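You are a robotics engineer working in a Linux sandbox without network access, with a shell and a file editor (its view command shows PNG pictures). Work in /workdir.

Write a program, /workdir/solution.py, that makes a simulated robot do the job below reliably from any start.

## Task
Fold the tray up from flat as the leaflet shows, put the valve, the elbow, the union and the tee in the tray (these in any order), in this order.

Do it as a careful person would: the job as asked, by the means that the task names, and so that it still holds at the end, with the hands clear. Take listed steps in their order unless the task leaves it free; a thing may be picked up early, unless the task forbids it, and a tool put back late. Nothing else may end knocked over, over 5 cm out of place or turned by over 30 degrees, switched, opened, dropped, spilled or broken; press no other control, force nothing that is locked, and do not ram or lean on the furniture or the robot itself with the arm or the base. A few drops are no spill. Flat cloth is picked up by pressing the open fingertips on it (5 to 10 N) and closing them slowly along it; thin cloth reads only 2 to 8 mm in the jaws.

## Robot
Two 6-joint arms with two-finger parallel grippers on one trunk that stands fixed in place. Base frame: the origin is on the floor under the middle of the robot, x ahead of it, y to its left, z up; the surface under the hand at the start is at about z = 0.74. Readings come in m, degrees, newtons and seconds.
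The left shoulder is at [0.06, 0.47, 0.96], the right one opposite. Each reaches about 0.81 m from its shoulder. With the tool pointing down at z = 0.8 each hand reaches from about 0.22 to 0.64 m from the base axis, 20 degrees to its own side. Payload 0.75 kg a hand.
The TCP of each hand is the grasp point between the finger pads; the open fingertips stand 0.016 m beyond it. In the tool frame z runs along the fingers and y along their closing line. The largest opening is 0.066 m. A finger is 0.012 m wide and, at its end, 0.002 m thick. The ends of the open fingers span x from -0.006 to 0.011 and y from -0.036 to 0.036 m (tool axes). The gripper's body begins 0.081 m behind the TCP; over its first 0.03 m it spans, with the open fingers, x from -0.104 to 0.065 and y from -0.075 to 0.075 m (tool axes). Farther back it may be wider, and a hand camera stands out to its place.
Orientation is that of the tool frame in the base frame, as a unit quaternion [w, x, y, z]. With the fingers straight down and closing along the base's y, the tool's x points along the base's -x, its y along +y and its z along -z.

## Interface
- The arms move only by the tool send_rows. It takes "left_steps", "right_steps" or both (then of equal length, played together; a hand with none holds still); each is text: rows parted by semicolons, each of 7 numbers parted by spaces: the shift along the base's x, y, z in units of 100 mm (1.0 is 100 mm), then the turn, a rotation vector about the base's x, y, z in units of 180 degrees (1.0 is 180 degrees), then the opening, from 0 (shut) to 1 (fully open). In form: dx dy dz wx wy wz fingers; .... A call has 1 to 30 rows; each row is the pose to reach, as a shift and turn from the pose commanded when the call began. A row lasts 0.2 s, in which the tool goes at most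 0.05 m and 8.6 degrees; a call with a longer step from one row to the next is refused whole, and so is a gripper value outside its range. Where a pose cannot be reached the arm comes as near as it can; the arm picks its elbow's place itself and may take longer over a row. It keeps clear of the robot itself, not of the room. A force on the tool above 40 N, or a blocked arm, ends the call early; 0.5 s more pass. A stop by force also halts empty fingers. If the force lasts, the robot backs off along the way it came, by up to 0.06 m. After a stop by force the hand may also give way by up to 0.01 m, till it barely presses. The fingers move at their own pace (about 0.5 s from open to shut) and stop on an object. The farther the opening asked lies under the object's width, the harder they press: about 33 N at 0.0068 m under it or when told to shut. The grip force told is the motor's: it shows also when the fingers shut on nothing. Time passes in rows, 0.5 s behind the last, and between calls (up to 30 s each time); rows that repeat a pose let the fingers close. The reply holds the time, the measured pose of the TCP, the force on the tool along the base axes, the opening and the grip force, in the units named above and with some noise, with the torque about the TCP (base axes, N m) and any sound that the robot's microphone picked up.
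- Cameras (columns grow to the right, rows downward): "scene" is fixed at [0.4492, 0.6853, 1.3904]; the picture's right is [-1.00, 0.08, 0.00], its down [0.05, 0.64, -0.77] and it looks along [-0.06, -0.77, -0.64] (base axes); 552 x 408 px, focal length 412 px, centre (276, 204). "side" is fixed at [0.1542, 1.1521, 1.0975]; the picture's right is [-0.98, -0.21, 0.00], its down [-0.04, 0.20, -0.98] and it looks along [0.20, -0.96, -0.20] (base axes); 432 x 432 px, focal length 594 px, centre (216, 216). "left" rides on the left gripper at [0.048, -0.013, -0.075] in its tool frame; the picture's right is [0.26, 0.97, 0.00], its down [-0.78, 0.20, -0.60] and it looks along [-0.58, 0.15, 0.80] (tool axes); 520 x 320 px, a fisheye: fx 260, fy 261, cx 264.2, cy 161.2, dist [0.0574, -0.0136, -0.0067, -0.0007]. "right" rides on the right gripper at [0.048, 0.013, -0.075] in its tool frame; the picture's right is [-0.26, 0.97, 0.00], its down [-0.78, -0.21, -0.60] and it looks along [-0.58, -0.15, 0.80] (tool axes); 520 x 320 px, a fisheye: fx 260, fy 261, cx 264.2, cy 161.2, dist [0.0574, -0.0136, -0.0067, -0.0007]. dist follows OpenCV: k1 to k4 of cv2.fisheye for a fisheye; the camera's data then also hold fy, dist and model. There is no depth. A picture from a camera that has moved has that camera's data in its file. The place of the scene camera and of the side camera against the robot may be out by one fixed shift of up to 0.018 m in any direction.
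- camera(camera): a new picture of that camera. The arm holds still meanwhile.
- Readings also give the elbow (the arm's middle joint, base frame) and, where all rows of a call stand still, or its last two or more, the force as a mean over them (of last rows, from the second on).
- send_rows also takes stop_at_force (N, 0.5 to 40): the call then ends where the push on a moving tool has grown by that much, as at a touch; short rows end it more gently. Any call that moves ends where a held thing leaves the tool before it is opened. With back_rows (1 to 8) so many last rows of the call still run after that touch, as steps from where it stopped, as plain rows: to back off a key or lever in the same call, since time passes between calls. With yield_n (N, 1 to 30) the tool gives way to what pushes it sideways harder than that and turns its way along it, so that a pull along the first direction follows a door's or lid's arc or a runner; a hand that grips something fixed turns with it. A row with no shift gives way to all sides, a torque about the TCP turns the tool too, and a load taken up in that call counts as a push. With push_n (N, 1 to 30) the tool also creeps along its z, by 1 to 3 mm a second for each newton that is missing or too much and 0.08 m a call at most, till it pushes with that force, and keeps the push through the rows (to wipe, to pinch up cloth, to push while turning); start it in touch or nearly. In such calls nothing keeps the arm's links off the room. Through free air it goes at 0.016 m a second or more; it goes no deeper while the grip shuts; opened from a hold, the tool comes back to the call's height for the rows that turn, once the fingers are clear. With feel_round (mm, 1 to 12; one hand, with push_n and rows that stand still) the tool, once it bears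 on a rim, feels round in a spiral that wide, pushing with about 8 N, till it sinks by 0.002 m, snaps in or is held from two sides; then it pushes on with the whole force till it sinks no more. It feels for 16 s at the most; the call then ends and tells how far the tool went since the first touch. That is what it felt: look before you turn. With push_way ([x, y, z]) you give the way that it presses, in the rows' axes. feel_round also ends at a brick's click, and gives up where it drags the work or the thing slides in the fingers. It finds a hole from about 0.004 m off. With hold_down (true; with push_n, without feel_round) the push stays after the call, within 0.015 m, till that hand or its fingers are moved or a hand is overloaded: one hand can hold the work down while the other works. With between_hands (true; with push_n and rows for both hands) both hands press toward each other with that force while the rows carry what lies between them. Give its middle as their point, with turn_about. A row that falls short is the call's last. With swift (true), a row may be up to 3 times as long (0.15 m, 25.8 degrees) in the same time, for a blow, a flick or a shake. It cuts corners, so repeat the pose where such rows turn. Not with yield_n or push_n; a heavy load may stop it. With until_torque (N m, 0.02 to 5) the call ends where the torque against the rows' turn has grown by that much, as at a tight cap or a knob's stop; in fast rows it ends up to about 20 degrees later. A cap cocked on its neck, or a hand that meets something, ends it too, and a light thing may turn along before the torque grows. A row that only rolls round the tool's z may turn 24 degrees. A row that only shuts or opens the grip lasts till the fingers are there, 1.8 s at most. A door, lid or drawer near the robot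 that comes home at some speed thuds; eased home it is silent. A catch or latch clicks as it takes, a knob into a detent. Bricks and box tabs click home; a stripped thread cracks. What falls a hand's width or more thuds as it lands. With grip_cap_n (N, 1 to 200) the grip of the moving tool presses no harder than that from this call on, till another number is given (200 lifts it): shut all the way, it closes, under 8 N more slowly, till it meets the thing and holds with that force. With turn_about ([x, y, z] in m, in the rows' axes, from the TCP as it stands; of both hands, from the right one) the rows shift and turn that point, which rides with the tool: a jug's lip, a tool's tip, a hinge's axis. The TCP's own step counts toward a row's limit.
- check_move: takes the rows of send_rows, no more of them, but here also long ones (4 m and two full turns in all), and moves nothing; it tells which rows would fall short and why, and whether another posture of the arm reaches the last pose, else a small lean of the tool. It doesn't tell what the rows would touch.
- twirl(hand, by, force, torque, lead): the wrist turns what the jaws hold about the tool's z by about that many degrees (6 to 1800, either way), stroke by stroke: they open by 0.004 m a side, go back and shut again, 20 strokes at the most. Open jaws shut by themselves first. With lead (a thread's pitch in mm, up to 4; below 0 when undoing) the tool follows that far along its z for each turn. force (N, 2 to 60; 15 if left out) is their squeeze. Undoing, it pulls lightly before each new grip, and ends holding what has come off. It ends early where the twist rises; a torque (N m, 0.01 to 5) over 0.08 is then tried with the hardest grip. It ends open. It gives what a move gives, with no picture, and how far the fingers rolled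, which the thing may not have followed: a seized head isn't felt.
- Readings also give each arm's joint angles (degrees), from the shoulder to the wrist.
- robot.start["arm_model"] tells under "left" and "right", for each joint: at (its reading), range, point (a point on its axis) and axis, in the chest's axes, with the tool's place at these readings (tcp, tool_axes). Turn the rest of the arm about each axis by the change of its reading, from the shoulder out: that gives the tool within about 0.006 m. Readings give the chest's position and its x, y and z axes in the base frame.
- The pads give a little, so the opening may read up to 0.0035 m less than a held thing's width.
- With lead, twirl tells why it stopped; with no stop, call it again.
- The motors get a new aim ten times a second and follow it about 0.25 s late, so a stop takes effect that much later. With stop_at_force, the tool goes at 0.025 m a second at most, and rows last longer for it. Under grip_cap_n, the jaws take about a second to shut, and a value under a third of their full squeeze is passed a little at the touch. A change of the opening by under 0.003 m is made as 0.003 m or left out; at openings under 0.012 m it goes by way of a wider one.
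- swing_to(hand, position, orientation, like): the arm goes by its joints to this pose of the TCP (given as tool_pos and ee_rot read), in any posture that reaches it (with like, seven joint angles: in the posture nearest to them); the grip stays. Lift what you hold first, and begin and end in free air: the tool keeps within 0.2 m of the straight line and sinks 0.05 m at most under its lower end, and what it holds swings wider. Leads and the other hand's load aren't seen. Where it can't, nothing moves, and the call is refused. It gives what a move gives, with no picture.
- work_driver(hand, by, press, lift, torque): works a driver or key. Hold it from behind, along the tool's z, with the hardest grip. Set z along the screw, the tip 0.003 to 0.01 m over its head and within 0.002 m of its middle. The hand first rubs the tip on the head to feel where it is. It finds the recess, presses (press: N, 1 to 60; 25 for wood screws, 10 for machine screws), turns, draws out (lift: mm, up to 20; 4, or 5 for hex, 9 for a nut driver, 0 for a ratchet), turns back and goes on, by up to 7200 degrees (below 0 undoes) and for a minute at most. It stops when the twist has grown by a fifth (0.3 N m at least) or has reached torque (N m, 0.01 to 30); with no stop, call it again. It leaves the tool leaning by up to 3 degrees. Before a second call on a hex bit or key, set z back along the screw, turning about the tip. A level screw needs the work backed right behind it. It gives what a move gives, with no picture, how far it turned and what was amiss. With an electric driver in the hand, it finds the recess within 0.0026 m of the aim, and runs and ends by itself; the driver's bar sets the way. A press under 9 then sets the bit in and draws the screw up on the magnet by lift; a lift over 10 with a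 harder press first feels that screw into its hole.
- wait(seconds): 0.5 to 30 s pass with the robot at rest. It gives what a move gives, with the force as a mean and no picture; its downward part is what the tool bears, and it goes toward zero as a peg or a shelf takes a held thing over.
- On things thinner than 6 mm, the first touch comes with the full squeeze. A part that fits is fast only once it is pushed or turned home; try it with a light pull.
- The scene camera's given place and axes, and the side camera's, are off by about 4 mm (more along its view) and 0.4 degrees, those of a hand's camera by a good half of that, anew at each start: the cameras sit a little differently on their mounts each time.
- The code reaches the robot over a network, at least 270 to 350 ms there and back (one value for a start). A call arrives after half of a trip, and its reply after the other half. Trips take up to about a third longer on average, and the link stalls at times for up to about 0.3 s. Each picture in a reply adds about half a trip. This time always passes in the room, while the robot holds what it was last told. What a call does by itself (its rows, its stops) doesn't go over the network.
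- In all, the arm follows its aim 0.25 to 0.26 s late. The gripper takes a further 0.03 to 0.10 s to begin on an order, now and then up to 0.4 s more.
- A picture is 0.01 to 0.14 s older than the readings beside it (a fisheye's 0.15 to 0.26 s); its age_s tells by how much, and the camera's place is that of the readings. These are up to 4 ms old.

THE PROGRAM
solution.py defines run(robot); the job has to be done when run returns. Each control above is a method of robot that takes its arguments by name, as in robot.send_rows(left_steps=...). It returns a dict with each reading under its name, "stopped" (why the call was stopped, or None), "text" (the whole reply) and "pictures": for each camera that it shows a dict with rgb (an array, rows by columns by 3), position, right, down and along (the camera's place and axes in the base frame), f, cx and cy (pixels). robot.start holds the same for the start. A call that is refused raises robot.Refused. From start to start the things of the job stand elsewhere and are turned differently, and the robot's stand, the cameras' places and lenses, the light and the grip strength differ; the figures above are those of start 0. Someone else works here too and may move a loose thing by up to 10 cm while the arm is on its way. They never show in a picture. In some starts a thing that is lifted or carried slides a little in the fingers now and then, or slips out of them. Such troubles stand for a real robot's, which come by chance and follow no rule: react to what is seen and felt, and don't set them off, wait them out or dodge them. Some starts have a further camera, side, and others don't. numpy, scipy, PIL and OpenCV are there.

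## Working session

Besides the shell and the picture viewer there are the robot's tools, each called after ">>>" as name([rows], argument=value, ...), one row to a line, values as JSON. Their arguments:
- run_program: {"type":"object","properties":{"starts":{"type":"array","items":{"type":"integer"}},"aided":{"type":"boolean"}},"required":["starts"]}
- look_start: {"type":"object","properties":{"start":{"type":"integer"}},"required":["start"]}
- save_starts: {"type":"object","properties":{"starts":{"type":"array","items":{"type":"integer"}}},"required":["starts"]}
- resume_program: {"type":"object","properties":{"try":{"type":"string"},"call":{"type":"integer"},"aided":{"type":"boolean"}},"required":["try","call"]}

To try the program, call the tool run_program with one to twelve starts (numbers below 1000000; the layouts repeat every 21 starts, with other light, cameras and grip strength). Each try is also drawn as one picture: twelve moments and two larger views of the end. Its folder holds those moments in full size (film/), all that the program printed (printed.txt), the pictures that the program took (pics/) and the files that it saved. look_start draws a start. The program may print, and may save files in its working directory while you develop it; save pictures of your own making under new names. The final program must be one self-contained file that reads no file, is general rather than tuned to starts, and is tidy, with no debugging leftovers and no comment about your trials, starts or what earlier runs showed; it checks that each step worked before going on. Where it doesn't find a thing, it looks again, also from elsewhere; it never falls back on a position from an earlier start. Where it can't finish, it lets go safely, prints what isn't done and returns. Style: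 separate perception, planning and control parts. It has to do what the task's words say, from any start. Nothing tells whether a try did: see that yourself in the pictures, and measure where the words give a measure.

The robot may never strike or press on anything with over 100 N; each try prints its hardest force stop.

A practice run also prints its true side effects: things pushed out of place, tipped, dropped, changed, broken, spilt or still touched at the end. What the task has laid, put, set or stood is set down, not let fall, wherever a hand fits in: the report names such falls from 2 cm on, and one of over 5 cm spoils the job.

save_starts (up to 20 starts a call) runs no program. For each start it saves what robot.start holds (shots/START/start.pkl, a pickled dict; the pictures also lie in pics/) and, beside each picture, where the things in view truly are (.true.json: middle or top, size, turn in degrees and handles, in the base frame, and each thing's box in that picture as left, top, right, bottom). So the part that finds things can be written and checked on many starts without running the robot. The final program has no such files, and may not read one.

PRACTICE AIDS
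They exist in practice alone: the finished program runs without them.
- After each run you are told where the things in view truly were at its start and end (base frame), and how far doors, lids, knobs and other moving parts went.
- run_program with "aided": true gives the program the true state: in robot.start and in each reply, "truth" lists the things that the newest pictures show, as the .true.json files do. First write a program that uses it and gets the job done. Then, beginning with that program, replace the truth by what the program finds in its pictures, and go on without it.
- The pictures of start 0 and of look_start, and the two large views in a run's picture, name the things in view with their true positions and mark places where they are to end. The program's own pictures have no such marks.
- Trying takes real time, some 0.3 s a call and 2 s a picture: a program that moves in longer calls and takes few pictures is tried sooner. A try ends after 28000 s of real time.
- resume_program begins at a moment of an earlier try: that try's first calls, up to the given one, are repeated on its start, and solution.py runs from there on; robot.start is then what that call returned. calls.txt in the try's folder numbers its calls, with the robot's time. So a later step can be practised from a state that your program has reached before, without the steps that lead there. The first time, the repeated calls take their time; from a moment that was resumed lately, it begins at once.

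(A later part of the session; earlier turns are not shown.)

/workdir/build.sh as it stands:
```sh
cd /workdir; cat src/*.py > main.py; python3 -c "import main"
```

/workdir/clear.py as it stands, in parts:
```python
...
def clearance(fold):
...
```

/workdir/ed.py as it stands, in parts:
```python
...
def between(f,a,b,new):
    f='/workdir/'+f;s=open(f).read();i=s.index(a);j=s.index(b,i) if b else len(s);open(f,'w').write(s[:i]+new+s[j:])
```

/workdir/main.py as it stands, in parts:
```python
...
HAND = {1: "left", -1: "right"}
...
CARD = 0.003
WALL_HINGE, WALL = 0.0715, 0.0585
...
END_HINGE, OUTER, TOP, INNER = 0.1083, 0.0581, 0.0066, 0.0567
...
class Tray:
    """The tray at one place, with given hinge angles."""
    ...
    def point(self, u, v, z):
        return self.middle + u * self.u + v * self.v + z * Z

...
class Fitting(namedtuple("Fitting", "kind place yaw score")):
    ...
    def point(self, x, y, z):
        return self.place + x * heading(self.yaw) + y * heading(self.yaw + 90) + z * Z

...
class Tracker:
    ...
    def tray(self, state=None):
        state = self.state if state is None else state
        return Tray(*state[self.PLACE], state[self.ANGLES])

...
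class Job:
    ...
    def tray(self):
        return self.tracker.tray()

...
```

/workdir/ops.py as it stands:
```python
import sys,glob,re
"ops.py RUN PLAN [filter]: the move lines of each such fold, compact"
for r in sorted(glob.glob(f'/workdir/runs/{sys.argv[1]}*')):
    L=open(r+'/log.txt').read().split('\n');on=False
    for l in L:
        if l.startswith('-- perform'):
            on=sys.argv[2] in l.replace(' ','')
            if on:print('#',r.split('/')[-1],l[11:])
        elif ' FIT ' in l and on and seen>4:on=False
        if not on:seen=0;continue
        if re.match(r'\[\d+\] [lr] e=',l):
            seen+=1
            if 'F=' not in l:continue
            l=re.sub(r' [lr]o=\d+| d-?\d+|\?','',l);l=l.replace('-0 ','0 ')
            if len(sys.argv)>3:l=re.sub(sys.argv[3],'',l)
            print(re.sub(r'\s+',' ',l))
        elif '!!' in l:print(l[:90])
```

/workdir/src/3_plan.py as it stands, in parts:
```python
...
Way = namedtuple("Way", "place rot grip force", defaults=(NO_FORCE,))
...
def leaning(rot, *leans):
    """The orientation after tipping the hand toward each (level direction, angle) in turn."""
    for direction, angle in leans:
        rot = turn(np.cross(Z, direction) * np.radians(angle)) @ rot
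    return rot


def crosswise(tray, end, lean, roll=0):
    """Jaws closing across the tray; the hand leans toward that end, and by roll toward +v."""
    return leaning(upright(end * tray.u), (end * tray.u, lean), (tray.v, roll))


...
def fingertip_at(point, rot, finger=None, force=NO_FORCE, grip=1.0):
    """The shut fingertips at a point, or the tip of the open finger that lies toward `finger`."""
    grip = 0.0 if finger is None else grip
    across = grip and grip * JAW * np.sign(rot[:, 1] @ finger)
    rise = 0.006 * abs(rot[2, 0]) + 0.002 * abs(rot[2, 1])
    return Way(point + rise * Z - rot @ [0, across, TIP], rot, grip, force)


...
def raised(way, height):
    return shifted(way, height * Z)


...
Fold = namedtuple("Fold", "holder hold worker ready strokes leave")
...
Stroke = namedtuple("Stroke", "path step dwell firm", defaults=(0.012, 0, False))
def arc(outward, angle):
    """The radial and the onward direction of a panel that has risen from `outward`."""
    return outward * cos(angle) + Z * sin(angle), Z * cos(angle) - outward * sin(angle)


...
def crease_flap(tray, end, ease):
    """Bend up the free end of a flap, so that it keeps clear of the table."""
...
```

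```bash
cd /workdir; cat src/1_see.py src/2_find.py; cat exp.py
```

```text
# ======================================================================================
# Perception: cameras
# ======================================================================================

CARD_WARMTH = 0.45


def table_grid(xs, ys, height=0.0):
    x, y = np.meshgrid(xs, ys, indexing="ij")
    return np.stack([x, y, 0 * x + TABLE + height], axis=-1)


class View:
    """One picture, with the camera's place as it was reported."""

    def __init__(self, name, picture, arm=None):
        self.name, self.rgb = name, picture["rgb"]
        self.reported = (np.array(picture["position"], float), nearest_rotation(
            np.column_stack([picture["right"], picture["down"], picture["along"]])))
        self.place, self.rot = self.reported
        self.dist = list(picture["dist"]) if picture.get("model") == "fisheye" else None
        self.focal = np.array([picture["f"], picture.get("fy", picture["f"])])
        self.centre = np.array([picture["cx"], picture["cy"]]) - 0.5
        self.mount = arm.chain.forward(arm.read)[:3:2] if arm else None
        colour = self.rgb.astype(np.float32) + 4
        self.warmth = np.log(colour[..., 0] / colour[..., 2])
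        self.redness = np.log(colour[..., 0] / colour[..., 1])
        self.light = colour.mean(axis=2)
        self.dark = 0.3 * np.percentile(self.light, 90)

    def spread(self, angle):
        """The fisheye's image radius for a ray at this angle to its axis."""
        return angle * np.polyval(np.r_[self.dist[::-1], 1], angle ** 2)

    def project(self, points):
        local = (points - self.place) @ self.rot
        if self.dist is None:
            return self.centre + self.focal * local[..., :2] / np.maximum(local[..., 2:], 1e-3)
        radius = norm(local[..., :2]) + 1e-12
        angle = np.minimum(np.arctan2(radius, local[..., 2]), 1.5)
        return self.centre + self.focal * local[..., :2] * (self.spread(angle) / radius)[..., None]

    def sample(self, image, pixels, fill=np.nan, order=1):
        return map_coordinates(image, [pixels[..., 1], pixels[..., 0]], order=order, cval=fill)

    def learn_colours(self):
        """Sort the pixels by their colour against that of the bare table."""
        pixels = self.project(table_grid(np.arange(0.3, 0.64, 0.01), np.arange(-0.5, 0.5, 0.01)))
        bright = self.sample(self.light, pixels) > 1.5 * self.dark
        warmth, red = (image - (np.percentile(self.sample(image, pixels)[bright], 25) if bright.sum() > 50 else 0.03)
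                       for image in (self.warmth, self.redness))
        self.cardness, self.lit = warmth / CARD_WARMTH, self.light > 0.6 * self.dark
        self.card = (self.cardness > 0.6) & (self.cardness < 1.9) & self.lit
        self.bare = (self.cardness < 0.45) & (self.light > self.dark)
        self.evidence = self.card.astype(np.float32) - self.bare
        red, yellow = (cv2.GaussianBlur(image, (0, 0), 0.7) for image in (red, warmth - red))
        filled = np.where(self.light > self.dark, self.light, 2.5 * self.dark)
        backdrop = cv2.medianBlur(np.uint8(filled - 4), 131 if self.dist else 71) + 4.0
        metals = {"brass": yellow > np.maximum(0.42, 0.22 + 1.3 * red),
                  "copper": red > np.clip(0.12 + 0.55 * yellow, 0.22, 0.5),
                  "steel": (self.cardness < 0.7) & (np.abs(np.log(self.light / backdrop)) > 0.17) & (self.light > self.dark)}
        self.metal = {name: mask & (self.light > 0.4 * self.dark) for name, mask in metals.items()}

    def ignore_floor(self, table_edge):
        """Take no colour beyond the table's near edge as evidence of card."""
        xs, ys = np.linspace(table_edge - 0.3, table_edge + 0.005, 30), np.linspace(-0.7, 0.7, 70)
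        grid = table_grid(xs, ys)
        outline = np.vstack([grid[0], grid[:, -1], grid[-1, ::-1], grid[::-1, 0]])
        cv2.fillPoly(self.evidence, [np.int32(self.project(outline))], 0)


# ======================================================================================
# Perception: the tray
# ======================================================================================

Fit = namedtuple("Fit", "state cov match")
LEAST_MATCH, GOOD_MATCH = 0.8, 0.92
DOUBT_PIXELS = {"wall": 20, "ear": 250, "flap": 20}
HINGE_GROUPS = HINGES[:6] + [("flap", 1), ("flap", -1)]
LIKELY_ANGLES = {
    "wall": [[angle] for angle in range(0, 111, 5)],
    "ear": [[85]] + [[angle] for angle in range(-45, 16, 10)],
    "flap": [[90, 84, 96]] + [[outer, bend, bend] for outer in range(0, 71, 10) for bend in (0, 4, 8, 12, 16, 24, 32, 40, 50)],
}


def silhouette_mask(view, rim):
    mask = np.zeros(view.light.shape, np.uint8)
    for face in (0.5, -0.5):
        pixels = np.round(view.project(rim.points + face * CARD * rim.normal) * 8).astype(np.int32)
        for panel in np.unique(rim.panel):
            cv2.fillPoly(mask, [pixels[rim.panel == panel]], 1, shift=3)
    return mask


def silhouette(view, tray):
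    """The rim points on the tray's outline: indices, card faces, pixels and outward normals."""
    rim = tray.rim()
    sight = view.place - rim.points
    face = np.sign((sight * rim.normal).sum(1)) * np.where((sight * rim.outward).sum(1) > 0, -0.5, 0.5)
    lift = CARD * face[:, None] * rim.normal
    pixels = view.project(rim.points + lift)
    along = view.project(rim.points + lift + 0.001 * np.cross(rim.normal, rim.outward)) - pixels
    normals = unit(along[:, ::-1] * [1, -1])
    inner = view.project(rim.points - lift - CARD * rim.outward)
    normals *= np.sign(((pixels - inner) * normals).sum(1))[:, None]
    mask = silhouette_mask(view, rim).astype(np.float32)
    free = rim.plain.copy()
    for distance in (2.5, 5):
        free &= view.sample(mask, pixels + distance * normals, fill=1) < 0.3
    return np.flatnonzero(free), face[free], pixels[free], normals[free]


def find_edges(view, pixels, normals, reach):
    """Along each normal, the nearest step from card to bare table, and whether there is one."""
    steps = np.arange(-reach - 5, reach + 5.1, 0.5)
    lines = pixels[:, None] + steps[:, None] * normals[:, None]

    def mean_over(values, first, last):
        return sum(np.roll(values, -k, axis=1) for k in range(first, last)) / (last - first)

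    card = mean_over(view.sample(view.card.astype(np.float32), lines, 0), -10, -4)
    bare = mean_over(view.sample(view.bare.astype(np.float32), lines, 0), 4, 10)
    level = view.sample(np.clip(view.cardness, 0, 1), lines, 0)
    drop = mean_over(level, -4, 0) - mean_over(level, 1, 5)
    score = np.where(np.minimum(card, bare) > 0.75, drop, 0) - 0.006 * np.abs(steps)
    score[:, :10] = score[:, -10:] = -1
    rows, best = np.arange(len(pixels)), score.argmax(axis=1)
    before, peak, after = (drop[rows, best + k] for k in (-1, 0, 1))
    shift = np.clip(0.25 * (after - before) / np.maximum(2 * peak - before - after, 0.02), -0.5, 0.5)
    return steps[best] + shift, score[rows, best] > 0.15


def outline_scores(view, tray, places, gap):
    """How well the tray's outline fits the picture at each of many places (x, y, yaw)."""
    rim = tray.rim()
    if any(abs(angle) > 20 for angle in tray.angle.values()):
        chosen = silhouette(view, tray)[0][::2]
    else:
        chosen = np.flatnonzero(rim.plain & (np.abs(tray.local(rim.points + 0.004 * rim.outward)[:, :2])
                                             > [0.232, 0.115]).any(axis=1))[::2]
    points = rim.points[chosen]
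    out = unit(np.cross(view.place - points, np.cross(rim.normal, rim.outward)[chosen]))
    out *= np.sign((out * rim.outward[chosen]).sum(1))[:, None]
    level = np.abs(rim.normal[chosen, 2:]) > 0.94
    out = np.where(level, rim.outward[chosen], out)
    u, v = heading(places[:, 2:] + 90), heading(places[:, 2:])
    middles = np.column_stack([places[:, :2], np.full(len(places), TABLE)])
    found = []
    for way in (-1, 1):
        local = tray.local(points + way * gap * out)
        world = middles[:, None] + local[:, :1] * u[:, None] + local[:, 1:2] * v[:, None] + local[:, 2:] * Z
        found.append(-way * view.sample(view.evidence, view.project(world), 0, order=0))
    return np.minimum(*found).sum(axis=1)


class Tracker:
    """Kalman filter for the tray's place and hinges, and for the errors of arms and cameras."""

    PLACE, ANGLES = slice(0, 3), slice(3, 15)
    CAMERA = {"left": slice(15, 27), "right": slice(27, 39), "scene": slice(39, 45)}
    ARM_SIGMA = np.r_[np.radians([0.5, 0.5, 0.5, 1.5, 1.5, 3]), [0.002] * 3, [0.005] * 3]
    SCENE_SIGMA = np.r_[[0.012] * 3, [0.01] * 3]
    WOBBLE = np.r_[[0.001] * 3, [0.005] * 3]
    PIXEL_SIGMA = 2.0

    def __init__(self):
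        self.state, self.match = np.zeros(45), 0
        self.state[self.PLACE] = 0.42, 0, 0
        self.cov = np.diag(np.r_[0.1, 0.1, 30, [0.3] * 12, self.ARM_SIGMA, self.ARM_SIGMA,
                                 self.SCENE_SIGMA] ** 2)

    def tray(self, state=None):
        state = self.state if state is None else state
        return Tray(*state[self.PLACE], state[self.ANGLES])

    def joint_offsets(self, hand):
        return self.state[self.CAMERA[hand]][:6]

    def reset(self, index, value, sigma):
        self.cov[index, :] = self.cov[:, index] = 0
        self.state[index], self.cov[index, index] = value, sigma ** 2

    def expect_place(self, place, shift=0.012, yaw=4.0):
        for index, sigma in enumerate((shift, shift, yaw)):
            self.reset(index, place[index], sigma)

    def expect_angle(self, hinge, angle, sigma):
        self.reset(self.ANGLES.start + HINGES.index(hinge), angle, sigma)

    def loosen(self, shift=0.008, yaw=3.0, angle=1.0):
        """Allow for the tray having been handled since it was last seen."""
        self.cov[:9, :9] += np.diag(np.r_[shift, shift, yaw, [angle] * 6] ** 2)

    def aim(self, view, state=None):
        """Give the view the camera pose that the state holds to be true."""
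        state = self.state if state is None else state
        place, rot = view.reported
        errors = state[self.CAMERA[view.name]]
        place, rot = place + rot @ errors[-6:-3], rot @ turn(errors[-3:])
        if view.mount:
            tcp, jacobian = view.mount
            twist = jacobian @ errors[:6] + (state[45:] if len(state) > 45 else 0)
            place, rot = tcp + twist[:3] + turn(twist[3:]) @ (place - tcp), turn(twist[3:]) @ rot
        view.place, view.rot = place, rot

    def search(self, views):
        """Put the tray at the place on the table where its outline fits the views best."""
        yaws = np.arange(-90, 90, 5) if max(self.state[self.ANGLES]) < 5 else self.tray().yaw + np.arange(-45, 46, 5)
        places = np.stack(np.meshgrid(np.arange(0.27, 0.6, 0.015), np.arange(-0.27, 0.27, 0.015), yaws), -1).reshape(-1, 3)
        scores = sum(outline_scores(view, self.tray(), places, 0.016) for view in views)
        self.expect_place(places[scores.argmax()])

    def choose_angles(self, views, group):
        """Bend a group of hinges so that the silhouette covers the most card and the least table.

        In doubt the hinges stay as they were expected to be.
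        """
        hinges = [(part, group[1]) for part in ("outer", "top", "inner")] if group[0] == "flap" else [group]
        options, scores = [[self.tray().angle[hinge] for hinge in hinges]] + LIKELY_ANGLES[group[0]], []
        for option in options:
            tray = self.tray()
            tray.angle.update(zip(hinges, option))
            scores.append(sum((view.evidence * silhouette_mask(view, tray.rim())).sum() for view in views))
        scores[0] += DOUBT_PIXELS[group[0]]
        for hinge, angle in zip(hinges, options[int(np.argmax(scores))]):
            self.expect_angle(hinge, angle, 6)

    def linearise(self, view, state, reach):
        """The outline's distances from the picture's edges, and their slopes over the state."""
        self.aim(view, state)
        chosen, face, pixels, normals = silhouette(view, self.tray(state))
        if not len(chosen):
            return np.zeros(0), np.zeros((0, len(state))), 0
        distance, found = find_edges(view, pixels, normals, reach)
        open_view = sum(np.abs(view.sample(view.evidence, pixels + way * normals, 0)) for way in (-5, 5)) > 1.8
        chosen, face, normals = chosen[found], face[found, None], normals[found]

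        def along_normals(trial, points):
            self.aim(view, trial)
            return (view.project(points) * normals).sum(1)

        def outline(trial):
            rim = self.tray(trial).rim()
            return rim.points[chosen] + CARD * face * rim.normal[chosen]

        points = outline(state)
        base, slopes = along_normals(state, points), np.zeros((len(chosen), len(state)))
        for index in np.r_[:15, self.CAMERA[view.name], 45:51]:
            trial = state.copy()
            trial[index] += 1e-5
            slopes[:, index] = (along_normals(trial, outline(trial) if index < 15 else points) - base) / 1e-5
        return distance[found], slopes, open_view.sum()

    def solve(self, views):
        """The state that explains the edges in the views best, starting from the present one."""
        size = len(self.state)
        prior = np.r_[self.state, np.zeros(6 * len(views))]
        information = np.diag(np.r_[np.zeros(size), np.tile(self.WOBBLE ** -2, len(views))])
        information[:size, :size] = np.linalg.inv(self.cov)
        state, own = prior.copy(), [np.r_[:size, size + 6 * number + np.arange(6)] for number in range(len(views))]
        for reach in (26, 18, 12, 7, 4, 3):
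            distances, slopes, visible = [], [], 0
            for view, indices in zip(views, own):
                distance, slope, count = self.linearise(view, state[indices], reach)
                slopes.append(np.zeros((len(distance), len(state))))
                slopes[-1][:, indices] = slope
                distances.append(distance)
                visible += count
            distances, slopes, step = np.concatenate(distances), np.vstack(slopes), np.zeros(len(state))
            for scale in np.maximum(reach / np.array([2, 3, 4]), 1.0):
                weight = 1 / (1 + ((distances - slopes @ step) / scale) ** 2) / max(scale, self.PIXEL_SIGMA) ** 2
                hessian = information + slopes.T @ (slopes * weight[:, None])
                step = np.linalg.solve(hessian, slopes.T @ (weight * distances) - information @ (state - prior))
            state = state + step
        for view, indices in zip(views, own):
            self.aim(view, state[indices])
        matched = (np.abs(distances - slopes @ step) < 2).sum()
        return Fit(state[:size], np.linalg.inv(hessian)[:size, :size], matched / max(visible, 60))

    def update(self, views, groups=()):
        """Fit the views, not knowing how far the given groups of hinges are bent. Tells if it worked."""
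        prior, fits = Fit(self.state, self.cov, LEAST_MATCH), []
        for lost in (False, True):
            self.state, self.cov = prior.state.copy(), prior.cov.copy()
            for view in views:
                self.aim(view)
            if lost or self.cov[0, 0] > 0.05 ** 2:
                self.search(views)
            for _ in range(3):
                for group in groups:
                    self.choose_angles(views, group)
                fits.append(self.solve(views))
                moved = np.abs(fits[-1].state - self.state)[self.PLACE]
                self.state[self.PLACE] = fits[-1].state[self.PLACE]
                if (moved < (0.004, 0.004, 1.5)).all():
                    break
            if fits[-1].match > GOOD_MATCH:
                break
        best = fits[-1] if fits[-1].match > GOOD_MATCH else max([prior] + fits, key=lambda fit: fit.match)
        self.state, self.cov, self.match = best
        if best is not fits[-1]:
            for view in views:
                self.aim(view)
        return best is not prior

# ======================================================================================
# Perception: the table and the fittings
# ======================================================================================

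def find_table_edge(views):
    """The x at which the bare table begins, going away from the robot."""
    xs, votes = np.arange(0.12, 0.38, 0.004), 0
    for view in views:
        pixels = view.project(table_grid(xs, np.arange(-0.55, 0.55, 0.01)))
        bare = view.sample(view.bare.astype(np.float32), pixels)
        steps = np.minimum(bare[5:-3], bare[8:]) - np.maximum(bare[:-8], bare[3:-5])
        votes = votes + np.nansum(np.clip(steps, 0, 1), axis=1)
    return xs[4 + votes.argmax()] if votes.max() > 15 else 0.2


def is_bare(views, spot, radius=0.045):
    """Whether some view shows nothing but the table round a spot."""
    around = np.linspace(-radius, radius, 13)
    points = table_grid(spot[0] + around, spot[1] + around)
    return any(view.sample(view.bare, view.project(points), 0, order=0).mean() > 0.98 for view in views)


CELL, PATCH = 0.002, 40
LEAST_SCORE, FAIR_SCORE, SURE_SCORE = 0.1, 0.25, 0.42


def plan_view(view, image, xs, ys, height, fill=0.0):
    """An image as it would look from straight above, if all that it shows were at one height."""
    return view.sample(image.astype(np.float32), view.project(table_grid(xs, ys, height)), fill)


def plan_patch(view, image, fitting, size=PATCH, fill=0.0):
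    offsets = CELL * np.arange(-size, size + 1)
    xs, ys = fitting.place[:2, None] + offsets
    return plan_view(view, image, xs, ys, FITTINGS[fitting.kind].grip_height, fill)


def disc(radius):
    return cv2.getStructuringElement(cv2.MORPH_ELLIPSE, (2 * round(radius / CELL) + 1,) * 2)


def border(shape, inner, outer):
    return cv2.dilate(shape, disc(outer)) - cv2.dilate(shape, disc(inner))


def plan_shape(view, fitting):
    """The silhouette that the fitting would have in its patch of the plan view."""
    kind, angles = FITTINGS[fitting.kind], np.arange(0, 360, 30)[:, None]
    mask = np.zeros((3 * (2 * PATCH + 1),) * 2, np.uint8)
    for first, second, radius in kind.parts:
        ends = np.array([fitting.point(*np.array(end) / 1000) for end in (first, second)])
        across = np.linalg.svd(ends[1:] - ends[:1])[2][1:] * radius / 1000
        rays = (ends[:, None] + cos(angles) * across[0] + sin(angles) * across[1]).reshape(-1, 3) - view.place
        points = view.place + rays * (TABLE + kind.grip_height - view.place[2]) / rays[:, 2:]
        cells = 3 * ((points - fitting.place)[:, 1::-1] / CELL + PATCH) + 1
        cv2.fillConvexPoly(mask, cv2.convexHull(np.int32(cells * 8)), 1, shift=3)
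    return cv2.erode(mask, np.ones((3, 3)))[1::3, 1::3].copy()


def match_shape(view, guess, reach, yaws):
    """The place and turn near a guess at which a fitting's shape covers its metal's colour best."""
    metal = view.metal[FITTINGS[guess.kind].metal]
    own, other = (plan_patch(view, mask, guess, PATCH + reach) for mask in (metal, view.lit & ~metal))
    own = cv2.morphologyEx(own, cv2.MORPH_CLOSE, disc(0.004))
    picture, matches = np.dstack([own - other * (1 - own), own]), []
    for yaw in guess.yaw + yaws:
        shape = plan_shape(view, guess._replace(yaw=yaw))
        template = np.dstack([shape, -1.5 * border(shape, 0.002, 0.012)]) / shape.sum()
        scores = cv2.matchTemplate(picture, np.float32(template), cv2.TM_CCORR)
        best = np.unravel_index(scores.argmax(), scores.shape)
        matches.append(Fitting(guess.kind, guess.place + CELL * (np.r_[best, reach] - reach), yaw, scores[best]))
    return max(matches, key=lambda fitting: fitting.score)


def summits(scores, least, xs, ys):
    """The spots on the table at which a map of scores peaks, each with its score."""
    tops = (scores > least) & (scores == cv2.dilate(scores, disc(0.03)))
    cells = np.int32(cv2.connectedComponentsWithStats(np.uint8(tops))[3][1:])
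    return [(np.array([xs[row], ys[column], TABLE]), scores[row, column]) for column, row in cells]


def by_colour(view, kind, xs, ys):
    """Patches of a fitting's colour that have its shape."""
    own = plan_view(view, view.metal[FITTINGS[kind].metal], xs, ys, FITTINGS[kind].grip_height)
    patches = cv2.GaussianBlur(own, (0, 0), 0.01 / CELL) - cv2.GaussianBlur(own, (0, 0), 0.03 / CELL)
    for spot, _ in summits(patches, 0.2, xs, ys):
        rough = match_shape(view, Fitting(kind, spot, 0, 0), 10, np.arange(0, 1 if kind == "union" else 360, 12))
        if rough.score > 1.5 * LEAST_SCORE:
            yield match_shape(view, rough, 3, np.arange(-12, 13, 3))


def around(image, radius):
    """For each cell, the values at twelve points on a circle about it."""
    return np.array([np.roll(image, np.int32(np.round(heading(angle)[:2] * radius / CELL)), axis=(0, 1))
                     for angle in range(0, 360, 30)])


def by_bore(view, xs, ys):
    """The standing union shows a dark bore in a ring of plain steel."""
    light = cv2.GaussianBlur(np.log(plan_view(view, view.light, xs, ys, UNION_HEIGHT, 4)), (0, 0), 0.7)
    grey = plan_view(view, view.cardness < 0.7, xs, ys, UNION_HEIGHT)
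    ring = np.sort(np.maximum(around(light, 0.011), around(light, 0.014)), axis=0)[1]
    bore = np.sort(around(light, 0.004), axis=0)[-3]
    contrast = cv2.GaussianBlur(ring - bore, (0, 0), 1.0) * (around(grey, 0.013).mean(axis=0) > 0.7)
    for spot, score in summits(contrast, 0.15, xs, ys):
        union = Fitting("union", spot, 0, min(1.0, 0.35 + score))
        shape, level = plan_shape(view, union), np.log(plan_patch(view, view.light, union, fill=4))
        distinct = np.abs(level - np.median(level[border(shape, 0.006, 0.02) > 0]))[shape > 0] > 0.1
        if distinct.mean() > 0.55 and plan_patch(view, view.metal["brass"] | view.metal["copper"], union)[shape > 0].mean() < 0.1:
            yield union


def sightings(view, tray):
    """All in one view that looks like a fitting and stands on the table or the card, scored by how well it is seen."""
    xs, ys = np.arange(0.17, 0.74, CELL), np.arange(-0.68, 0.68, CELL)
    found = list(by_bore(view, xs, ys))
    for kind in FITTINGS:
        found += [fitting._replace(score=fitting.score * (0.6 if kind == "union" else 1)) for fitting in by_colour(view, kind, xs, ys)]
    near_tray = cv2.dilate(silhouette_mask(view, tray.rim()), np.ones((15, 15))) > 0
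    ground = view.bare | near_tray & view.lit & (view.cardness > 0.45)
    for fitting in found:
        share = plan_patch(view, ground, fitting, fill=0.5)[border(plan_shape(view, fitting), 0.008, 0.024) > 0].mean()
        sight = view.place - fitting.place
        pixel = norm(sight) ** 2 / sight[2] / view.focal[0]
        score = fitting.score * np.clip((share - 0.4) / 0.35, 0, 1) - 60 * pixel
        if score > LEAST_SCORE:
            yield fitting._replace(score=score)


def identify(found, known):
    """Add to the known fittings the best sighting of each of the others."""
    known = dict(known)
    for fitting in sorted(found, key=lambda fitting: -fitting.score):
        if fitting.kind not in known and all(norm(fitting.place - other.place) > 0.04 for other in known.values()):
            known[fitting.kind] = fitting
    return known


def may_be(sighting, fitting):
    """Whether a sighting may be of this fitting, even if it was moved or mistaken for its like."""
    return (sighting.score > FAIR_SCORE and norm(sighting.place - fitting.place) < 0.14
            and FITTINGS[sighting.kind].metal == FITTINGS[fitting.kind].metal)
import numpy as np,cv2,main as M
from main import *
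def info(job,P,end):
    t=P.tray();A=job.hands.arm[HAND[end]];p,R=A.pose();est=job.tray;tip=est.local(p+R@[0,JAW*np.sign(R[:,1]@(end*est.u)),TIP])*1e3
    F=np.array([end*est.u,est.v,Z])@A.force
    return '(%.0f %.1f h%.1f F%.0f,%.0f)'%(end*tip[0],tip[2],(t.flap_height(end)-.0015)*1e3,F[0],F[2])
def trial(job,P,end,kind,lean=22,sq=14,top=25):
    hands=job.hands;tray=job.tray;w=HAND[end];A=hands.arm[w];out=end*tray.u;o=[]
    angles=np.r_[0,2,5,10:top+1:5];rots=[lengthwise(tray,end,lean+0.1*a) for a in angles]
    meet,lift=edge_lift(tray.point(end*0.171,0,0),out,0.059,angles,rots,sq-angles/10,0.05)
    hands.reach({w:[raised(meet[0],0.015)]});d0=A.drop
    if kind=='A':
        hands.move({w:meet},0.008);o.append(info(job,P,end))
        hands.move({w:lift[:4]},0.004);o.append(info(job,P,end))
    else:
        hands.press({w:meet[1]._replace(force=-10*Z)});o.append('d%.0f>%.0f'%(d0*1e3,A.drop*1e3))
        hands.move({w:[lift[0]._replace(force=lift[0].force-10*Z),lift[0]._replace(force=lift[0].force-3*Z)]},0.004);o.append(info(job,P,end))
        if kind=='C':
            e=(A.pose()[0]-A.goal.place)@out;lift=[x._replace(place=x.place+e*out) for x in lift]
        hands.move({w:lift[:4]},0.003);o.append(info(job,P,end))
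    hands.move({w:lift[4:]},0.004);o.append(info(job,P,end))
    ok=P.tray().flap_height(end)>0.012
    hands.move({w:[shifted(A.goal,0.0*Z),shifted(A.goal,0.025*out)]},0.012);A.drop=d0
    print('>>',end,kind,lean,sq,'OK ' if ok else 'BAD',*o)
def bench(plan):
  def f(job,P):
    hands=job.hands
    for end,trials in plan:
        job.look();t0=P.tray();e0=job.tracker.state[:3].copy();hold=end_hold(job.tray,end,0)
        hands.reach(hands.routes({HAND[-end]:raised(hold,0.015),HAND[end]:raised(crease_flap(job.tray,end,0).ready,0.01)}))
        for a in trials:
            t=P.tray();job.tracker.state[:3]=e0+np.r_[(t.middle-t0.middle)[:2],t.yaw-t0.yaw];hold=end_hold(job.tray,end,0)
            hands.move({HAND[-end]:[raised(hold,0.004)]});hands.press({HAND[-end]:hold._replace(force=-12*Z)});hands.move({HAND[-end]:[hold]},0.012)
            trial(job,P,end,*a)
            hands.move({HAND[-end]:[raised(hold,0),raised(hold,0.01)]},0.012)
  return f
T=[(k,) for k in 'AABBCC']+[('C',30),('C',15),('C',22,10)]
f=bench([(1,T),(-1,T)])
```

```bash
cd /workdir; sed -n 112,135p src/3_plan.py; python3 ops.py 060 'crease_flap' | head -70; cat reach.py
```

```text
    end, flat = SIDE[arm.name], max(start.angle.values()) < 30
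    options = product((0.125, 0.08, 0.19, 0.04), (0, -0.05), (20, 30, 38)) if flat else product([0.045], (0, -0.02), (0, 12, 24))
    for u, v, lean in options:
        points = [tray.point(end * u, v, CARD) for tray in slide_places(start, goal)]
        back, drag = toward_shoulder(arm, points[3]), 4 * unit(points[-1] - points[0])
        rot = leaning(upright(back), (back, lean)) if flat else leaning(lengthwise(start, end, 22), (-start.v, lean))
        path = [fingertip_at(point, rot, force=drag * (number > 0) - 7 * Z) for number, point in enumerate(points)]
        if arm.reaches(raised(path[0], 0.11), path[0], path[-1]):
            return path
    raise Trouble(f"the {arm.name} hand cannot reach the tray")


def end_hold(tray, end, ease):
    """Fingertips on the floor, out of the way of the work on one end."""
    return fingertip_at(tray.point(-end * 0.042, 0, CARD), lengthwise(tray, -end, 22 + 4 * ease), force=-21 * Z)


def edge_lift(hinge, outward, radius, angles, rots, squeezes, torque):
    """A fingertip meets a card edge on the table and carries it round a hinge by friction."""
    path = []
    for angle, rot, squeeze in zip(angles, rots, squeezes):
        radial, onward = arc(outward, angle)
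        bend = torque / radius * min(1.0, angle / 20)
        path.append(fingertip_at(hinge + radius * radial, rot, outward, bend * onward - squeeze * radial))
# 060_start64 crease_flap (1,)
[166] r e=[1 1 0]/0.6 F=[ 2 7 16] (409 8 13.3) W 86 84 E 78 79 77 80 L 0 0 0 R 0 0 -0
[167] r e=[0 1 0]/0.7 F=[ 4 7 23] (409 8 13.3) W 86 84 E 78 79 77 80 L 0 0 0 R 0 0 -0
[168] l e=[-4 0 1]/0.6 F=[16 -3 11] H=[ 2 4 25] (409 6 13.3) W 86 84 E 78 79 77 80 L 0 0 0 R 0 0 -0
[170] l e=[-4 -5 -3]/0.8 F=[ 0 1 -1] H=[-1 1 27] (409 3 13.3) W 86 84 E 78 79 77 80 L 0 0 0 R 0 0 -0
[172] r e=[-4 -1 0]/0.7 F=[-4 -5 8] l e=[-2 0 1]/0.3 (409 3 13.3) W 86 84 E 78 79 77 80 L 0 0 0 R 0 0 -0
# 060_start64 crease_flap (1,)
[178] r e=[ 0 -2 0]/0.3 F=[-3 0 20] (409 4 13.3) W 86 84 E 78 79 77 80 L 0 0 0 R 0 0 -0
[179] r e=[ 0 -2 0]/0.3 F=[-2 0 26] (409 4 13.3) W 86 84 E 78 79 77 80 L 0 0 0 R 0 0 -0
[180] l e=[-3 2 0]/0.3 F=[17 -2 14] H=[ 0 0 27] (409 4 13.3) W 86 84 E 78 79 77 80 L 0 0 0 R 0 0 -0
[182] l e=[-4 -6 -3]/0.9 F=[ 0 0 -1] H=[-1 0 29] (410 3 13.3) W 86 84 E 78 79 77 80 L 0 0 0 R 0 0 -0
[184] r e=[-1 -2 1]/0.7 F=[-3 -4 8] l e=[-2 1 2]/0.5 (410 3 13.3) W 86 84 E 78 79 77 80 L 0 0 0 R 0 0 -0
# 060_start64 crease_flap (1,)
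[190] r e=[ 0 -1 0]/0.4 F=[-3 -2 17] (410 3 13.3) W 86 84 E 78 79 77 80 L 0 0 0 R 0 0 -0
[191] r e=[ 0 -1 0]/0.3 F=[-1 0 28] (410 3 13.3) W 86 84 E 78 79 77 80 L 0 0 0 R 0 0 -0
[192] l e=[-3 1 1]/0.5 F=[17 -2 12] H=[-1 1 28] (410 3 13.3) W 86 84 E 78 79 77 80 L 0 0 0 R 0 0 -0
[194] l e=[-4 -6 -2]/0.8 F=[0 0 0] H=[-2 -1 28] (410 1 13.3) W 86 84 E 78 79 77 80 L 0 0 0 R 0 0 -0
[196] r e=[-2 -1 0]/0.8 F=[-3 -4 7] l e=[-2 1 1]/0.4 (410 1 13.3) W 86 84 E 78 79 77 80 L 0 0 0 R 0 0 -0
# 060_start64 crease_flap (1,)
[202] r e=[ 0 -1 0]/0.4 F=[-1 0 18] (411 3 13.3) W 86 84 E 78 79 77 80 L 0 0 0 R 0 0 -0
[203] r e=[ 0 -1 0]/0.2 F=[ 0 0 26] (411 3 13.3) W 86 84 E 78 79 77 80 L 0 0 0 R 0 0 -0
[204] l e=[-3 0 1]/0.5 F=[17 -2 10] H=[-1 -1 27] (411 2 13.3) W 86 84 E 78 79 77 80 L 0 0 0 R 0 0 -0
[206] l e=[-4 -5 -2]/0.7 F=[ 1 -1 0] H=[-2 -1 29] (412 0 13.3) W 86 84 E 78 79 77 80 L 0 0 0 R 0 0 -0
[208] r e=[-3 -1 0]/0.6 F=[-3 -4 10] l e=[-2 2 3]/0.2 (412 0 13.3) W 86 84 E 78 79 77 80 L 0 0 0 R 0 0 -0
# 060_start64 crease_flap (1,)
[214] r e=[1 0 0]/0.1 F=[ 1 2 15] (412 1 13.3) W 86 84 E 78 79 77 80 L 0 0 0 R 0 0 -0
[215] r e=[1 0 0]/0.2 F=[ 1 4 26] (412 1 13.3) W 86 84 E 78 79 77 80 L 0 0 0 R 0 0 -0
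[216] l e=[-3 0 1]/0.6 F=[16 -2 9] H=[ 1 2 26] (412 1 13.3) W 86 84 E 78 79 77 80 L 0 0 0 R 0 0 -0
[218] l e=[-4 -6 -3]/0.7 F=[ 0 -1 -2] H=[-1 0 28] (413 -2 13.3) W 86 84 E 78 79 77 80 L 0 0 0 R 0 0 -0
[220] r e=[-2 0 0]/0.5 F=[-2 -1 5] l e=[-2 0 2]/0.5 (413 -2 13.3) W 86 84 E 78 79 77 80 L 0 0 0 R 0 0 -0
# 060_start64 crease_flap (1,)
[227] r e=[-1 -2 0]/0.4 F=[-2 -2 21] (413 -1 13.3) W 86 84 E 78 79 77 80 L 0 0 0 R 0 0 -0
[228] r e=[-1 -1 0]/0.4 F=[-2 -2 27] (413 -1 13.3) W 86 84 E 78 79 77 80 L 0 0 0 R 0 0 -0
[229] l e=[-3 1 0]/1.0 F=[13 -1 8] H=[-3 -3 27] (413 -2 13.3) W 86 84 E 78 79 77 80 L 0 0 0 R 0 0 -0
[231] l e=[-4 -7 -4]/0.9 F=[ 2 0 -1] H=[-5 -4 29] (414 -4 13.3) W 86 84 E 78 79 77 80 L 0 0 0 R 0 0 -0
[233] r e=[-3 -1 0]/0.6 F=[-4 -5 10] l e=[-2 1 2]/0.5 (414 -4 13.3) W 86 84 E 78 79 77 80 L 0 0 0 R 0 0 -0
# 060_start64 crease_flap (1,)
[239] r e=[0 0 0]/0.4 F=[-3 -2 19] (415 -2 13.3) W 86 84 E 78 79 77 80 L 0 0 0 R 0 0 -0
[240] r e=[0 0 0]/0.2 F=[ 0 3 28] (415 -2 13.3) W 86 84 E 78 79 77 80 L 0 0 0 R 0 0 -0
[241] l e=[-3 0 1]/0.6 F=[16 -2 9] H=[ 0 3 27] (415 -2 13.3) W 86 84 E 78 79 76 80 L 0 0 0 R 0 0 -0
[243] l e=[-5 -6 -2]/0.9 F=[ 1 -1 0] H=[-2 0 28] (416 -4 13.3) W 86 84 E 78 79 76 80 L 0 0 0 R 0 0 -0
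[245] r e=[-2 0 0]/0.5 F=[-3 -2 7] l e=[-3 1 3]/0.6 (416 -3 13.3) W 86 84 E 78 79 76 80 L 0 0 0 R 0 0 -0
# 060_start64 crease_flap (1,)
[251] r e=[ 0 -1 0]/0.3 F=[-1 0 18] (416 -3 13.3) W 86 84 E 78 79 76 80 L 0 0 0 R 0 0 -0
[252] r e=[ 0 -1 0]/0.3 F=[ 1 1 30] (416 -3 13.3) W 86 84 E 78 79 76 80 L 0 0 0 R 0 0 -0
[253] l e=[-4 0 1]/0.8 F=[17 -3 11] H=[ 0 0 28] (416 -4 13.3) W 86 84 E 78 79 76 80 L 0 0 0 R 0 0 -0
[255] l e=[-4 -6 -3]/1.0 F=[ 2 -1 -1] H=[-1 1 29] (416 -5 13.3) W 86 84 E 78 79 76 80 L 0 0 0 R 0 0 -0
[257] r e=[-1 -1 0]/0.4 F=[-3 -3 10] l e=[-3 1 1]/0.4 (416 -5 13.3) W 86 84 E 78 79 76 80 L 0 0 0 R 0 0 -0
# 060_start64 crease_flap (1,)
[263] r e=[ 1 -2 0]/0.4 F=[-1 -1 19] (417 -3 13.3) W 86 84 E 78 79 76 80 L 0 0 0 R 0 0 -0
[264] r e=[ 1 -2 0]/0.4 F=[ 0 0 28] (417 -3 13.3) W 86 84 E 78 79 76 80 L 0 0 0 R 0 0 -0
[265] l e=[-3 0 1]/0.5 F=[17 -2 12] H=[-1 0 28] (417 -4 13.3) W 86 84 E 78 79 76 80 L 0 0 0 R 0 0 -0
[267] l e=[-4 -6 -3]/0.7 F=[ 1 -1 -1] H=[-2 0 29] (417 -5 13.3) W 86 84 E 78 79 76 80 L 1 -1 0 R 0 0 -0
[269] r e=[ 0 -2 0]/0.4 F=[-3 -3 9] l e=[-3 0 2]/0.5 (417 -5 13.3) W 86 84 E 78 79 76 80 L 1 -1 0 R 0 0 -0
# 060_start64 crease_flap (1,)
[275] r e=[ 0 -1 0]/0.4 F=[-1 1 18] (417 -4 13.3) W 86 84 E 78 79 76 80 L 0 -1 0 R 0 0 -0
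[276] r e=[ 0 -1 0]/0.2 F=[-1 0 25] (417 -4 13.3) W 86 84 E 78 79 76 80 L 0 -1 0 R 0 0 -0
[277] l e=[-3 1 1]/0.6 F=[16 -2 12] H=[-2 1 25] (417 -4 13.3) W 86 84 E 78 79 76 80 L 0 -1 0 R 0 0 -0
[279] l e=[-4 -7 -4]/0.9 F=[-1 0 -1] H=[-3 -3 29] (418 -6 13.3) W 86 84 E 78 79 76 80 L 0 0 0 R 0 0 -0
[281] r e=[-2 -1 0]/0.7 F=[-4 -4 13] l e=[-2 0 2]/0.6 (418 -6 13.3) W 86 84 E 78 79 76 80 L 0 0 0 R 0 0 -0
# 060_start64 crease_flap (1,)
[287] r e=[0 1 0]/0.5 F=[ 1 3 17] (419 -5 13.3) W 86 84 E 78 79 76 80 L 0 0 0 R 0 0 -0
[288] r e=[0 1 0]/0.5 F=[ 1 4 23] (419 -5 13.3) W 86 84 E 78 79 76 80 L 0 0 0 R 0 0 -0
[289] l e=[-4 0 1]/0.8 F=[15 -1 11] H=[ 0 3 28] (419 -5 13.3) W 86 84 E 78 79 76 80 L 0 0 0 R 0 0 -0
[291] l e=[-4 -7 -4]/0.9 F=[ 0 0 -2] H=[-1 2 29] (419 -8 13.3) W 86 84 E 78 79 76 79 L 0 0 0 R 0 0 -0
[293] r e=[-2 0 0]/0.3 F=[-3 -3 8] l e=[-2 0 1]/0.2 (419 -8 13.3) W 86 84 E 78 79 76 79 L 0 0 0 R 0 0 -0
# 060_start64 crease_flap (1,)
[299] r e=[ 0 -1 0]/0.3 F=[ 1 2 18] (419 -7 13.3) W 86 84 E 78 79 76 79 L 0 0 0 R 0 0 -0
[300] r e=[ 0 -1 0]/0.2 F=[ 0 1 30] (419 -7 13.3) W 86 84 E 78 79 76 79 L 0 0 0 R 0 0 -0
[301] l e=[-3 1 1]/0.5 F=[18 -2 13] H=[ 0 2 27] (419 -8 13.3) W 86 84 E 78 79 76 79 L 0 0 0 R 0 0 -0
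import pickle,numpy as np,sys
from main import *
st=pickle.load(open('shots/0/start.pkl','rb'))
def check(fold):
    out=[]
    for hand,ways in((fold.holder,[raised(fold.hold,0.11),fold.hold]),(fold.worker,[raised(fold.ready,max(0,TABLE+.126-fold.ready.place[2])),fold.ready]+[w for s in fold.strokes for w in s.path])):
        A=Arm(hand,st);q=A.q;m=99;j=None
        for i,w in enumerate(ways):
            q,miss=A.chain.inverse(w.place,w.rot,q)
            J=A.chain.forward(q)[2];qq=q+A.GIVE*(J[:3].T@w.force)
            mar=np.degrees(np.minimum(qq-A.chain.limits[:,0],A.chain.limits[:,1]-qq))
            v=-miss*1e3 if miss>1e-3 else mar.min()
            if v<m:m,j=v,(mar.argmin(),i)
        out.append('%s %4.0f j%d@%-2d'%(hand[0],m,*j))
    return ' '.join(out)
def T(x,y,yaw,**k):
    t=Tray(x,y,yaw)
    for h in HINGES: t.angle[h]=k.get(h[0],0)
    return t
arms={h:Arm(h,st) for h in SIDE}
for x,y,yaw in[(0.395,0.01,11),(0.425,-0.01,19),(0.44,0,15)]:
    print(x,y,yaw)
    W=lambda *a:within_reach(arms,*a) or a[0](*a[1:],1)
    for name,f in[('cw',lambda s:W(crease_wall,T(x,y,yaw,wall=0),s)),('rw',lambda s:W(raise_wall,T(x,y,yaw,wall=15),s,160)),('ear',lambda s:W(fold_ear,T(x,y,yaw,wall=87,ear=-20),s,1)),('ear',lambda s:W(fold_ear,T(x,y,yaw,wall=87,ear=-20),s,-1)),('cf',lambda s:W(crease_flap,T(x,y,yaw),s)),('rf',lambda s:W(raise_flap,T(x,y,yaw,inner=25),s)),('roll',lambda s:W(roll_flap,T(x,y,yaw),s)),('curl',lambda s:W(roll_flap,T(x,y,yaw,top=90),s))]:
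        print('  %-4s'%name,check(f(1)),'|',check(f(-1)))Traceback (most recent call last):
  File "/workdir/ops.py", line 16, in <module>
    print(re.sub(r'\s+',' ',l))
    ~~~~~^^^^^^^^^^^^^^^^^^^^^^
BrokenPipeError: [Errno 32] Broken pipe
```

```bash
cd /workdir; cat ed.py; python3 - <<'E'
from ed import *
between('src/3_plan.py','def crease_flap','def raise_flap','''def crease_flap(tray, end, ease):
    """Hold an end flap flat and tilt the tray up by its near wall, so that the crease between them gives."""
    hold = fingertip_at(tray.point(end * 0.138, 0.01, CARD), crosswise(tray, end, 42), force=-21 * Z)
    wall, hinge = tray.angle["wall", -1], tray.point(end * END_HINGE, 0, 0)
    pinch = fingertip_at(tray.point(-end * 0.05, -WALL_HINGE, CARD / 2) + 0.032 * arc(-tray.v, wall)[0],
                         crosswise(tray, -end, 30, wall - 90 - 8 * ease))
    tilts = [leaning(np.eye(3), (end * tray.u, angle)) for angle in range(0, 43, 7)]
    path = [Way(hinge + tilt @ (pinch.place - hinge), tilt @ pinch.rot, 0.0) for tilt in tilts]
    loose = path[1]._replace(grip=0.6)
    return Fold(HAND[end], hold, HAND[-end], raised(pinch, 0.04)._replace(grip=1.0),
                [Stroke([pinch._replace(grip=1.0)] + [pinch] * 4), Stroke(path, 0.012, 5)],
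                path[:0:-1] + [loose, loose, raised(loose, 0.04)])


''')
E
sh build.sh; python3 - <<'E'
import clear,main as M,numpy as np
def T(**a):
    t=M.Tray(0.42,0,15)
    for k in t.angle:t.angle[k]=a.get(k[0],0)
    return t
for ease in (0,1):
  for e in (1,-1):
    c=clear.clearance(M.crease_flap(T(wall=84,ear=80),e,ease));print(e,ease,round(c[0]*1e3),c[1:])
E
sed -i "s/W(crease_flap,T(x,y,yaw),s)/W(crease_flap,T(x,y,yaw,wall=84),s)/" reach.py; python3 reach.py | grep -E 'cf|^0'
```

```text
def sub(f,*pairs):
    f='/workdir/'+f;s=open(f).read()
    for a,b in pairs:
        assert a in s,a
        s=s.replace(a,b)
    open(f,'w').write(s)
def between(f,a,b,new):
    f='/workdir/'+f;s=open(f).read();i=s.index(a);j=s.index(b,i) if b else len(s);open(f,'w').write(s[:i]+new+s[j:])
1 0 53 (12, 22, 'worker dummy', 'holder dummy')
-1 0 53 (12, 22, 'worker dummy', 'holder dummy')
1 1 72 (12, 22, 'worker dummy', 'holder dummy')
-1 1 72 (12, 22, 'worker dummy', 'holder dummy')
0.395 0.01 11
  cf   l   34 j5@1  r   19 j1@13 | r   23 j1@1  l   10 j1@13
0.425 -0.01 19
  cf   l   33 j5@1  r   25 j1@13 | r   15 j1@1  l  -32 j1@13
0.44 0 15
  cf   l   32 j1@1  r   18 j1@13 | r   15 j1@1  l  -26 j1@13
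```

```bash
cd /workdir; python3 - <<'E'
from ed import *
between('src/3_plan.py','def crease_flap','def raise_flap','''def crease_flap(tray, end, ease):
    """Hold an end flap flat and tilt the tray up by its near wall, so that the crease between them gives."""
    hold = fingertip_at(tray.point(end * 0.138, 0.01, CARD), crosswise(tray, end, 42), force=-21 * Z)
    wall, hinge = tray.angle["wall", -1], tray.point(end * END_HINGE, 0, 0)
    spot = tray.point(-end * 0.035, -WALL_HINGE, CARD / 2) + 0.033 * arc(-tray.v, wall)[0]
    path = [fingertip_at(hinge + leaning(spot - hinge, (end * tray.u, angle)),
                         crosswise(tray, -end, 25 - (0.8 - 0.6 * ease) * angle, wall - 90)) for angle in range(0, 43, 7)]
    astride, loose = path[0]._replace(grip=1.0), path[1]._replace(grip=0.6)
    return Fold(HAND[end], hold, HAND[-end], raised(astride, 0.04),
                [Stroke([astride] + path[:1] * 4), Stroke(path, 0.012, 5)],
                path[:0:-1] + [loose, loose, raised(loose, 0.04)])


''')
E
sh build.sh; python3 - <<'E'
import clear,main as M,numpy as np
def T(**a):
    t=M.Tray(0.42,0,15)
    for k in t.angle:t.angle[k]=a.get(k[0],0)
    return t
for ease in (0,1):
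  for e in (1,-1):
    c=clear.clearance(M.crease_flap(T(wall=84,ear=80),e,ease));print(e,ease,round(c[0]*1e3),c[1:])
E
python3 reach.py | grep -E 'cf|^0'; sh dev.sh "resume='060_start64',first=9,last=10"
```

```text
1 0 46 (12, 22, 'worker dummy', 'holder dummy')
-1 0 46 (12, 22, 'worker dummy', 'holder dummy')
1 1 87 (12, 22, 'worker dummy', 'holder dummy')
-1 1 87 (12, 22, 'worker dummy', 'holder dummy')
0.395 0.01 11
  cf   l   34 j5@1  r   20 j1@13 | r   23 j1@1  l    9 j1@13
0.425 -0.01 19
  cf   l   33 j5@1  r   26 j1@13 | r   15 j1@1  l   10 j1@13
0.44 0 15
  cf   l   32 j1@1  r   19 j1@13 | r   15 j1@1  l   14 j1@13
```

>>> resume_program(try="060_start64", call=162, aided=true)

```text
start 64: the program ran to its end; ended at 718 s after 89 calls; force stops 0; side effects: none; picture: runs/064_start64/film.png
truly, at the start (base frame, m): tray middle [0.444, -0.136, 0.741], turned -132.0 degrees; valve middle [0.58, 0.286, 0.763], turned -173.0 degrees; tray inside top [0.447, -0.139, 0.743], turned -132.0 degrees; elbow middle [0.56, -0.375, 0.752], turned 56.0 degrees; union middle [0.318, 0.223, 0.761], turned -171.0 degrees; tee middle [0.361, -0.433, 0.752], turned 59.0 degrees; tray left front ear middle [0.461, 0.032, 0.741], turned to 0.0 degrees (shut 90.0, open 0.0); tray front wall middle [0.369, -0.069, 0.741], turned to 0.0 degrees (shut 90.0, open 0.0); tray right outer wall middle [0.353, -0.239, 0.741], turned to 0.0 degrees (shut 90.0, open 0.0); tray right wall top middle [0.332, -0.263, 0.741], turned to 0.0 degrees (shut 90.0, open 0.0); tray right inner wall middle [0.311, -0.287, 0.741], turned to 0.0 degrees (shut 90.0, open 0.0); tray right front ear middle [0.279, -0.173, 0.741], turned to 0.0 degrees (shut 90.0,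 open 0.0); tray right back ear middle [0.428, -0.305, 0.741], turned to 0.0 degrees (shut 90.0, open 0.0); tray left outer wall middle [0.536, -0.033, 0.741], turned to 0.0 degrees (shut 90.0, open 0.0); tray left wall top middle [0.557, -0.009, 0.741], turned to 0.0 degrees (shut 90.0, open 0.0); tray left inner wall middle [0.578, 0.015, 0.741], turned to 0.0 degrees (shut 90.0, open 0.0)
truly, at the end (base frame, m): tray middle [0.404, 0.008, 0.741], turned -77.0 degrees; valve middle [0.58, 0.286, 0.763], turned -173.0 degrees; tray inside top [0.408, 0.009, 0.743], turned -77.0 degrees; elbow middle [0.56, -0.375, 0.752], turned 56.0 degrees; union middle [0.312, 0.352, 0.761], turned -178.0 degrees; tee middle [0.361, -0.433, 0.752], turned 59.0 degrees; tray left wall top middle [0.379, 0.111, 0.8], turned to 80.2 degrees (shut 90.0, open 0.0); tray right wall top middle [0.428, -0.094, 0.8], turned to 80.4 degrees (shut 90.0, open 0.0); tray left outer wall middle [0.379, 0.114, 0.771], turned to 89.6 degrees (shut 90.0, open 0.0); tray right outer wall middle [0.429, -0.097, 0.771], turned to 89.6 degrees (shut 90.0, open 0.0); tray left inner wall middle [0.38, 0.107, 0.772], turned to 99.0 degrees (shut 90.0, open 0.0); tray right inner wall middle [0.427, -0.09, 0.772], turned to 98.8 degrees (shut 90.0, open 0.0); tray left back ear middle [0.418, 0.12, 0.77], turned to 89.6 degrees (shut 90.0, open 0.0); tray right front ear middle [0.39, -0.103, 0.77], turned to 89.6 degrees (shut 90.0, open 0.0); tray left front ear middle [0.341, 0.101, 0.77], turned to 89.6 degrees (shut 90.0, open 0.0); tray right back ear middle [0.467, -0.085, 0.77], turned to 89.6 degrees (shut 90.0, open 0.0)
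truly, parts that move: tray left front ear turns from 90 (shut) to 0 (open) degrees: 0 at the start, 0 to 94.2 on the way, 89.6 at the end; tray front wall turns from 90 (shut) to 0 (open) degrees: 0 at the start, 0 to 87.9 on the way, 87.8 at the end; tray right outer wall turns from 90 (shut) to 0 (open) degrees: 0 at the start, 0 to 90.4 on the way, 89.6 at the end; tray right wall top turns from 90 (shut) to 0 (open) degrees: 0 at the start, -1 to 98.6 on the way, 80.4 at the end; tray right inner wall turns from 90 (shut) to 0 (open) degrees: 0 at the start, 0 to 109 on the way, 98.8 at the end; tray right front ear turns from 90 (shut) to 0 (open) degrees: 0 at the start, 0 to 90 on the way, 89.6 at the end; tray right back ear turns from 90 (shut) to 0 (open) degrees: 0 at the start, 0 to 90 on the way, 89.6 at the end; tray left outer wall turns from 90 (shut) to 0 (open) degrees: 0 at the start, 0 to 90.9 on the way, 89.6 at the end
```

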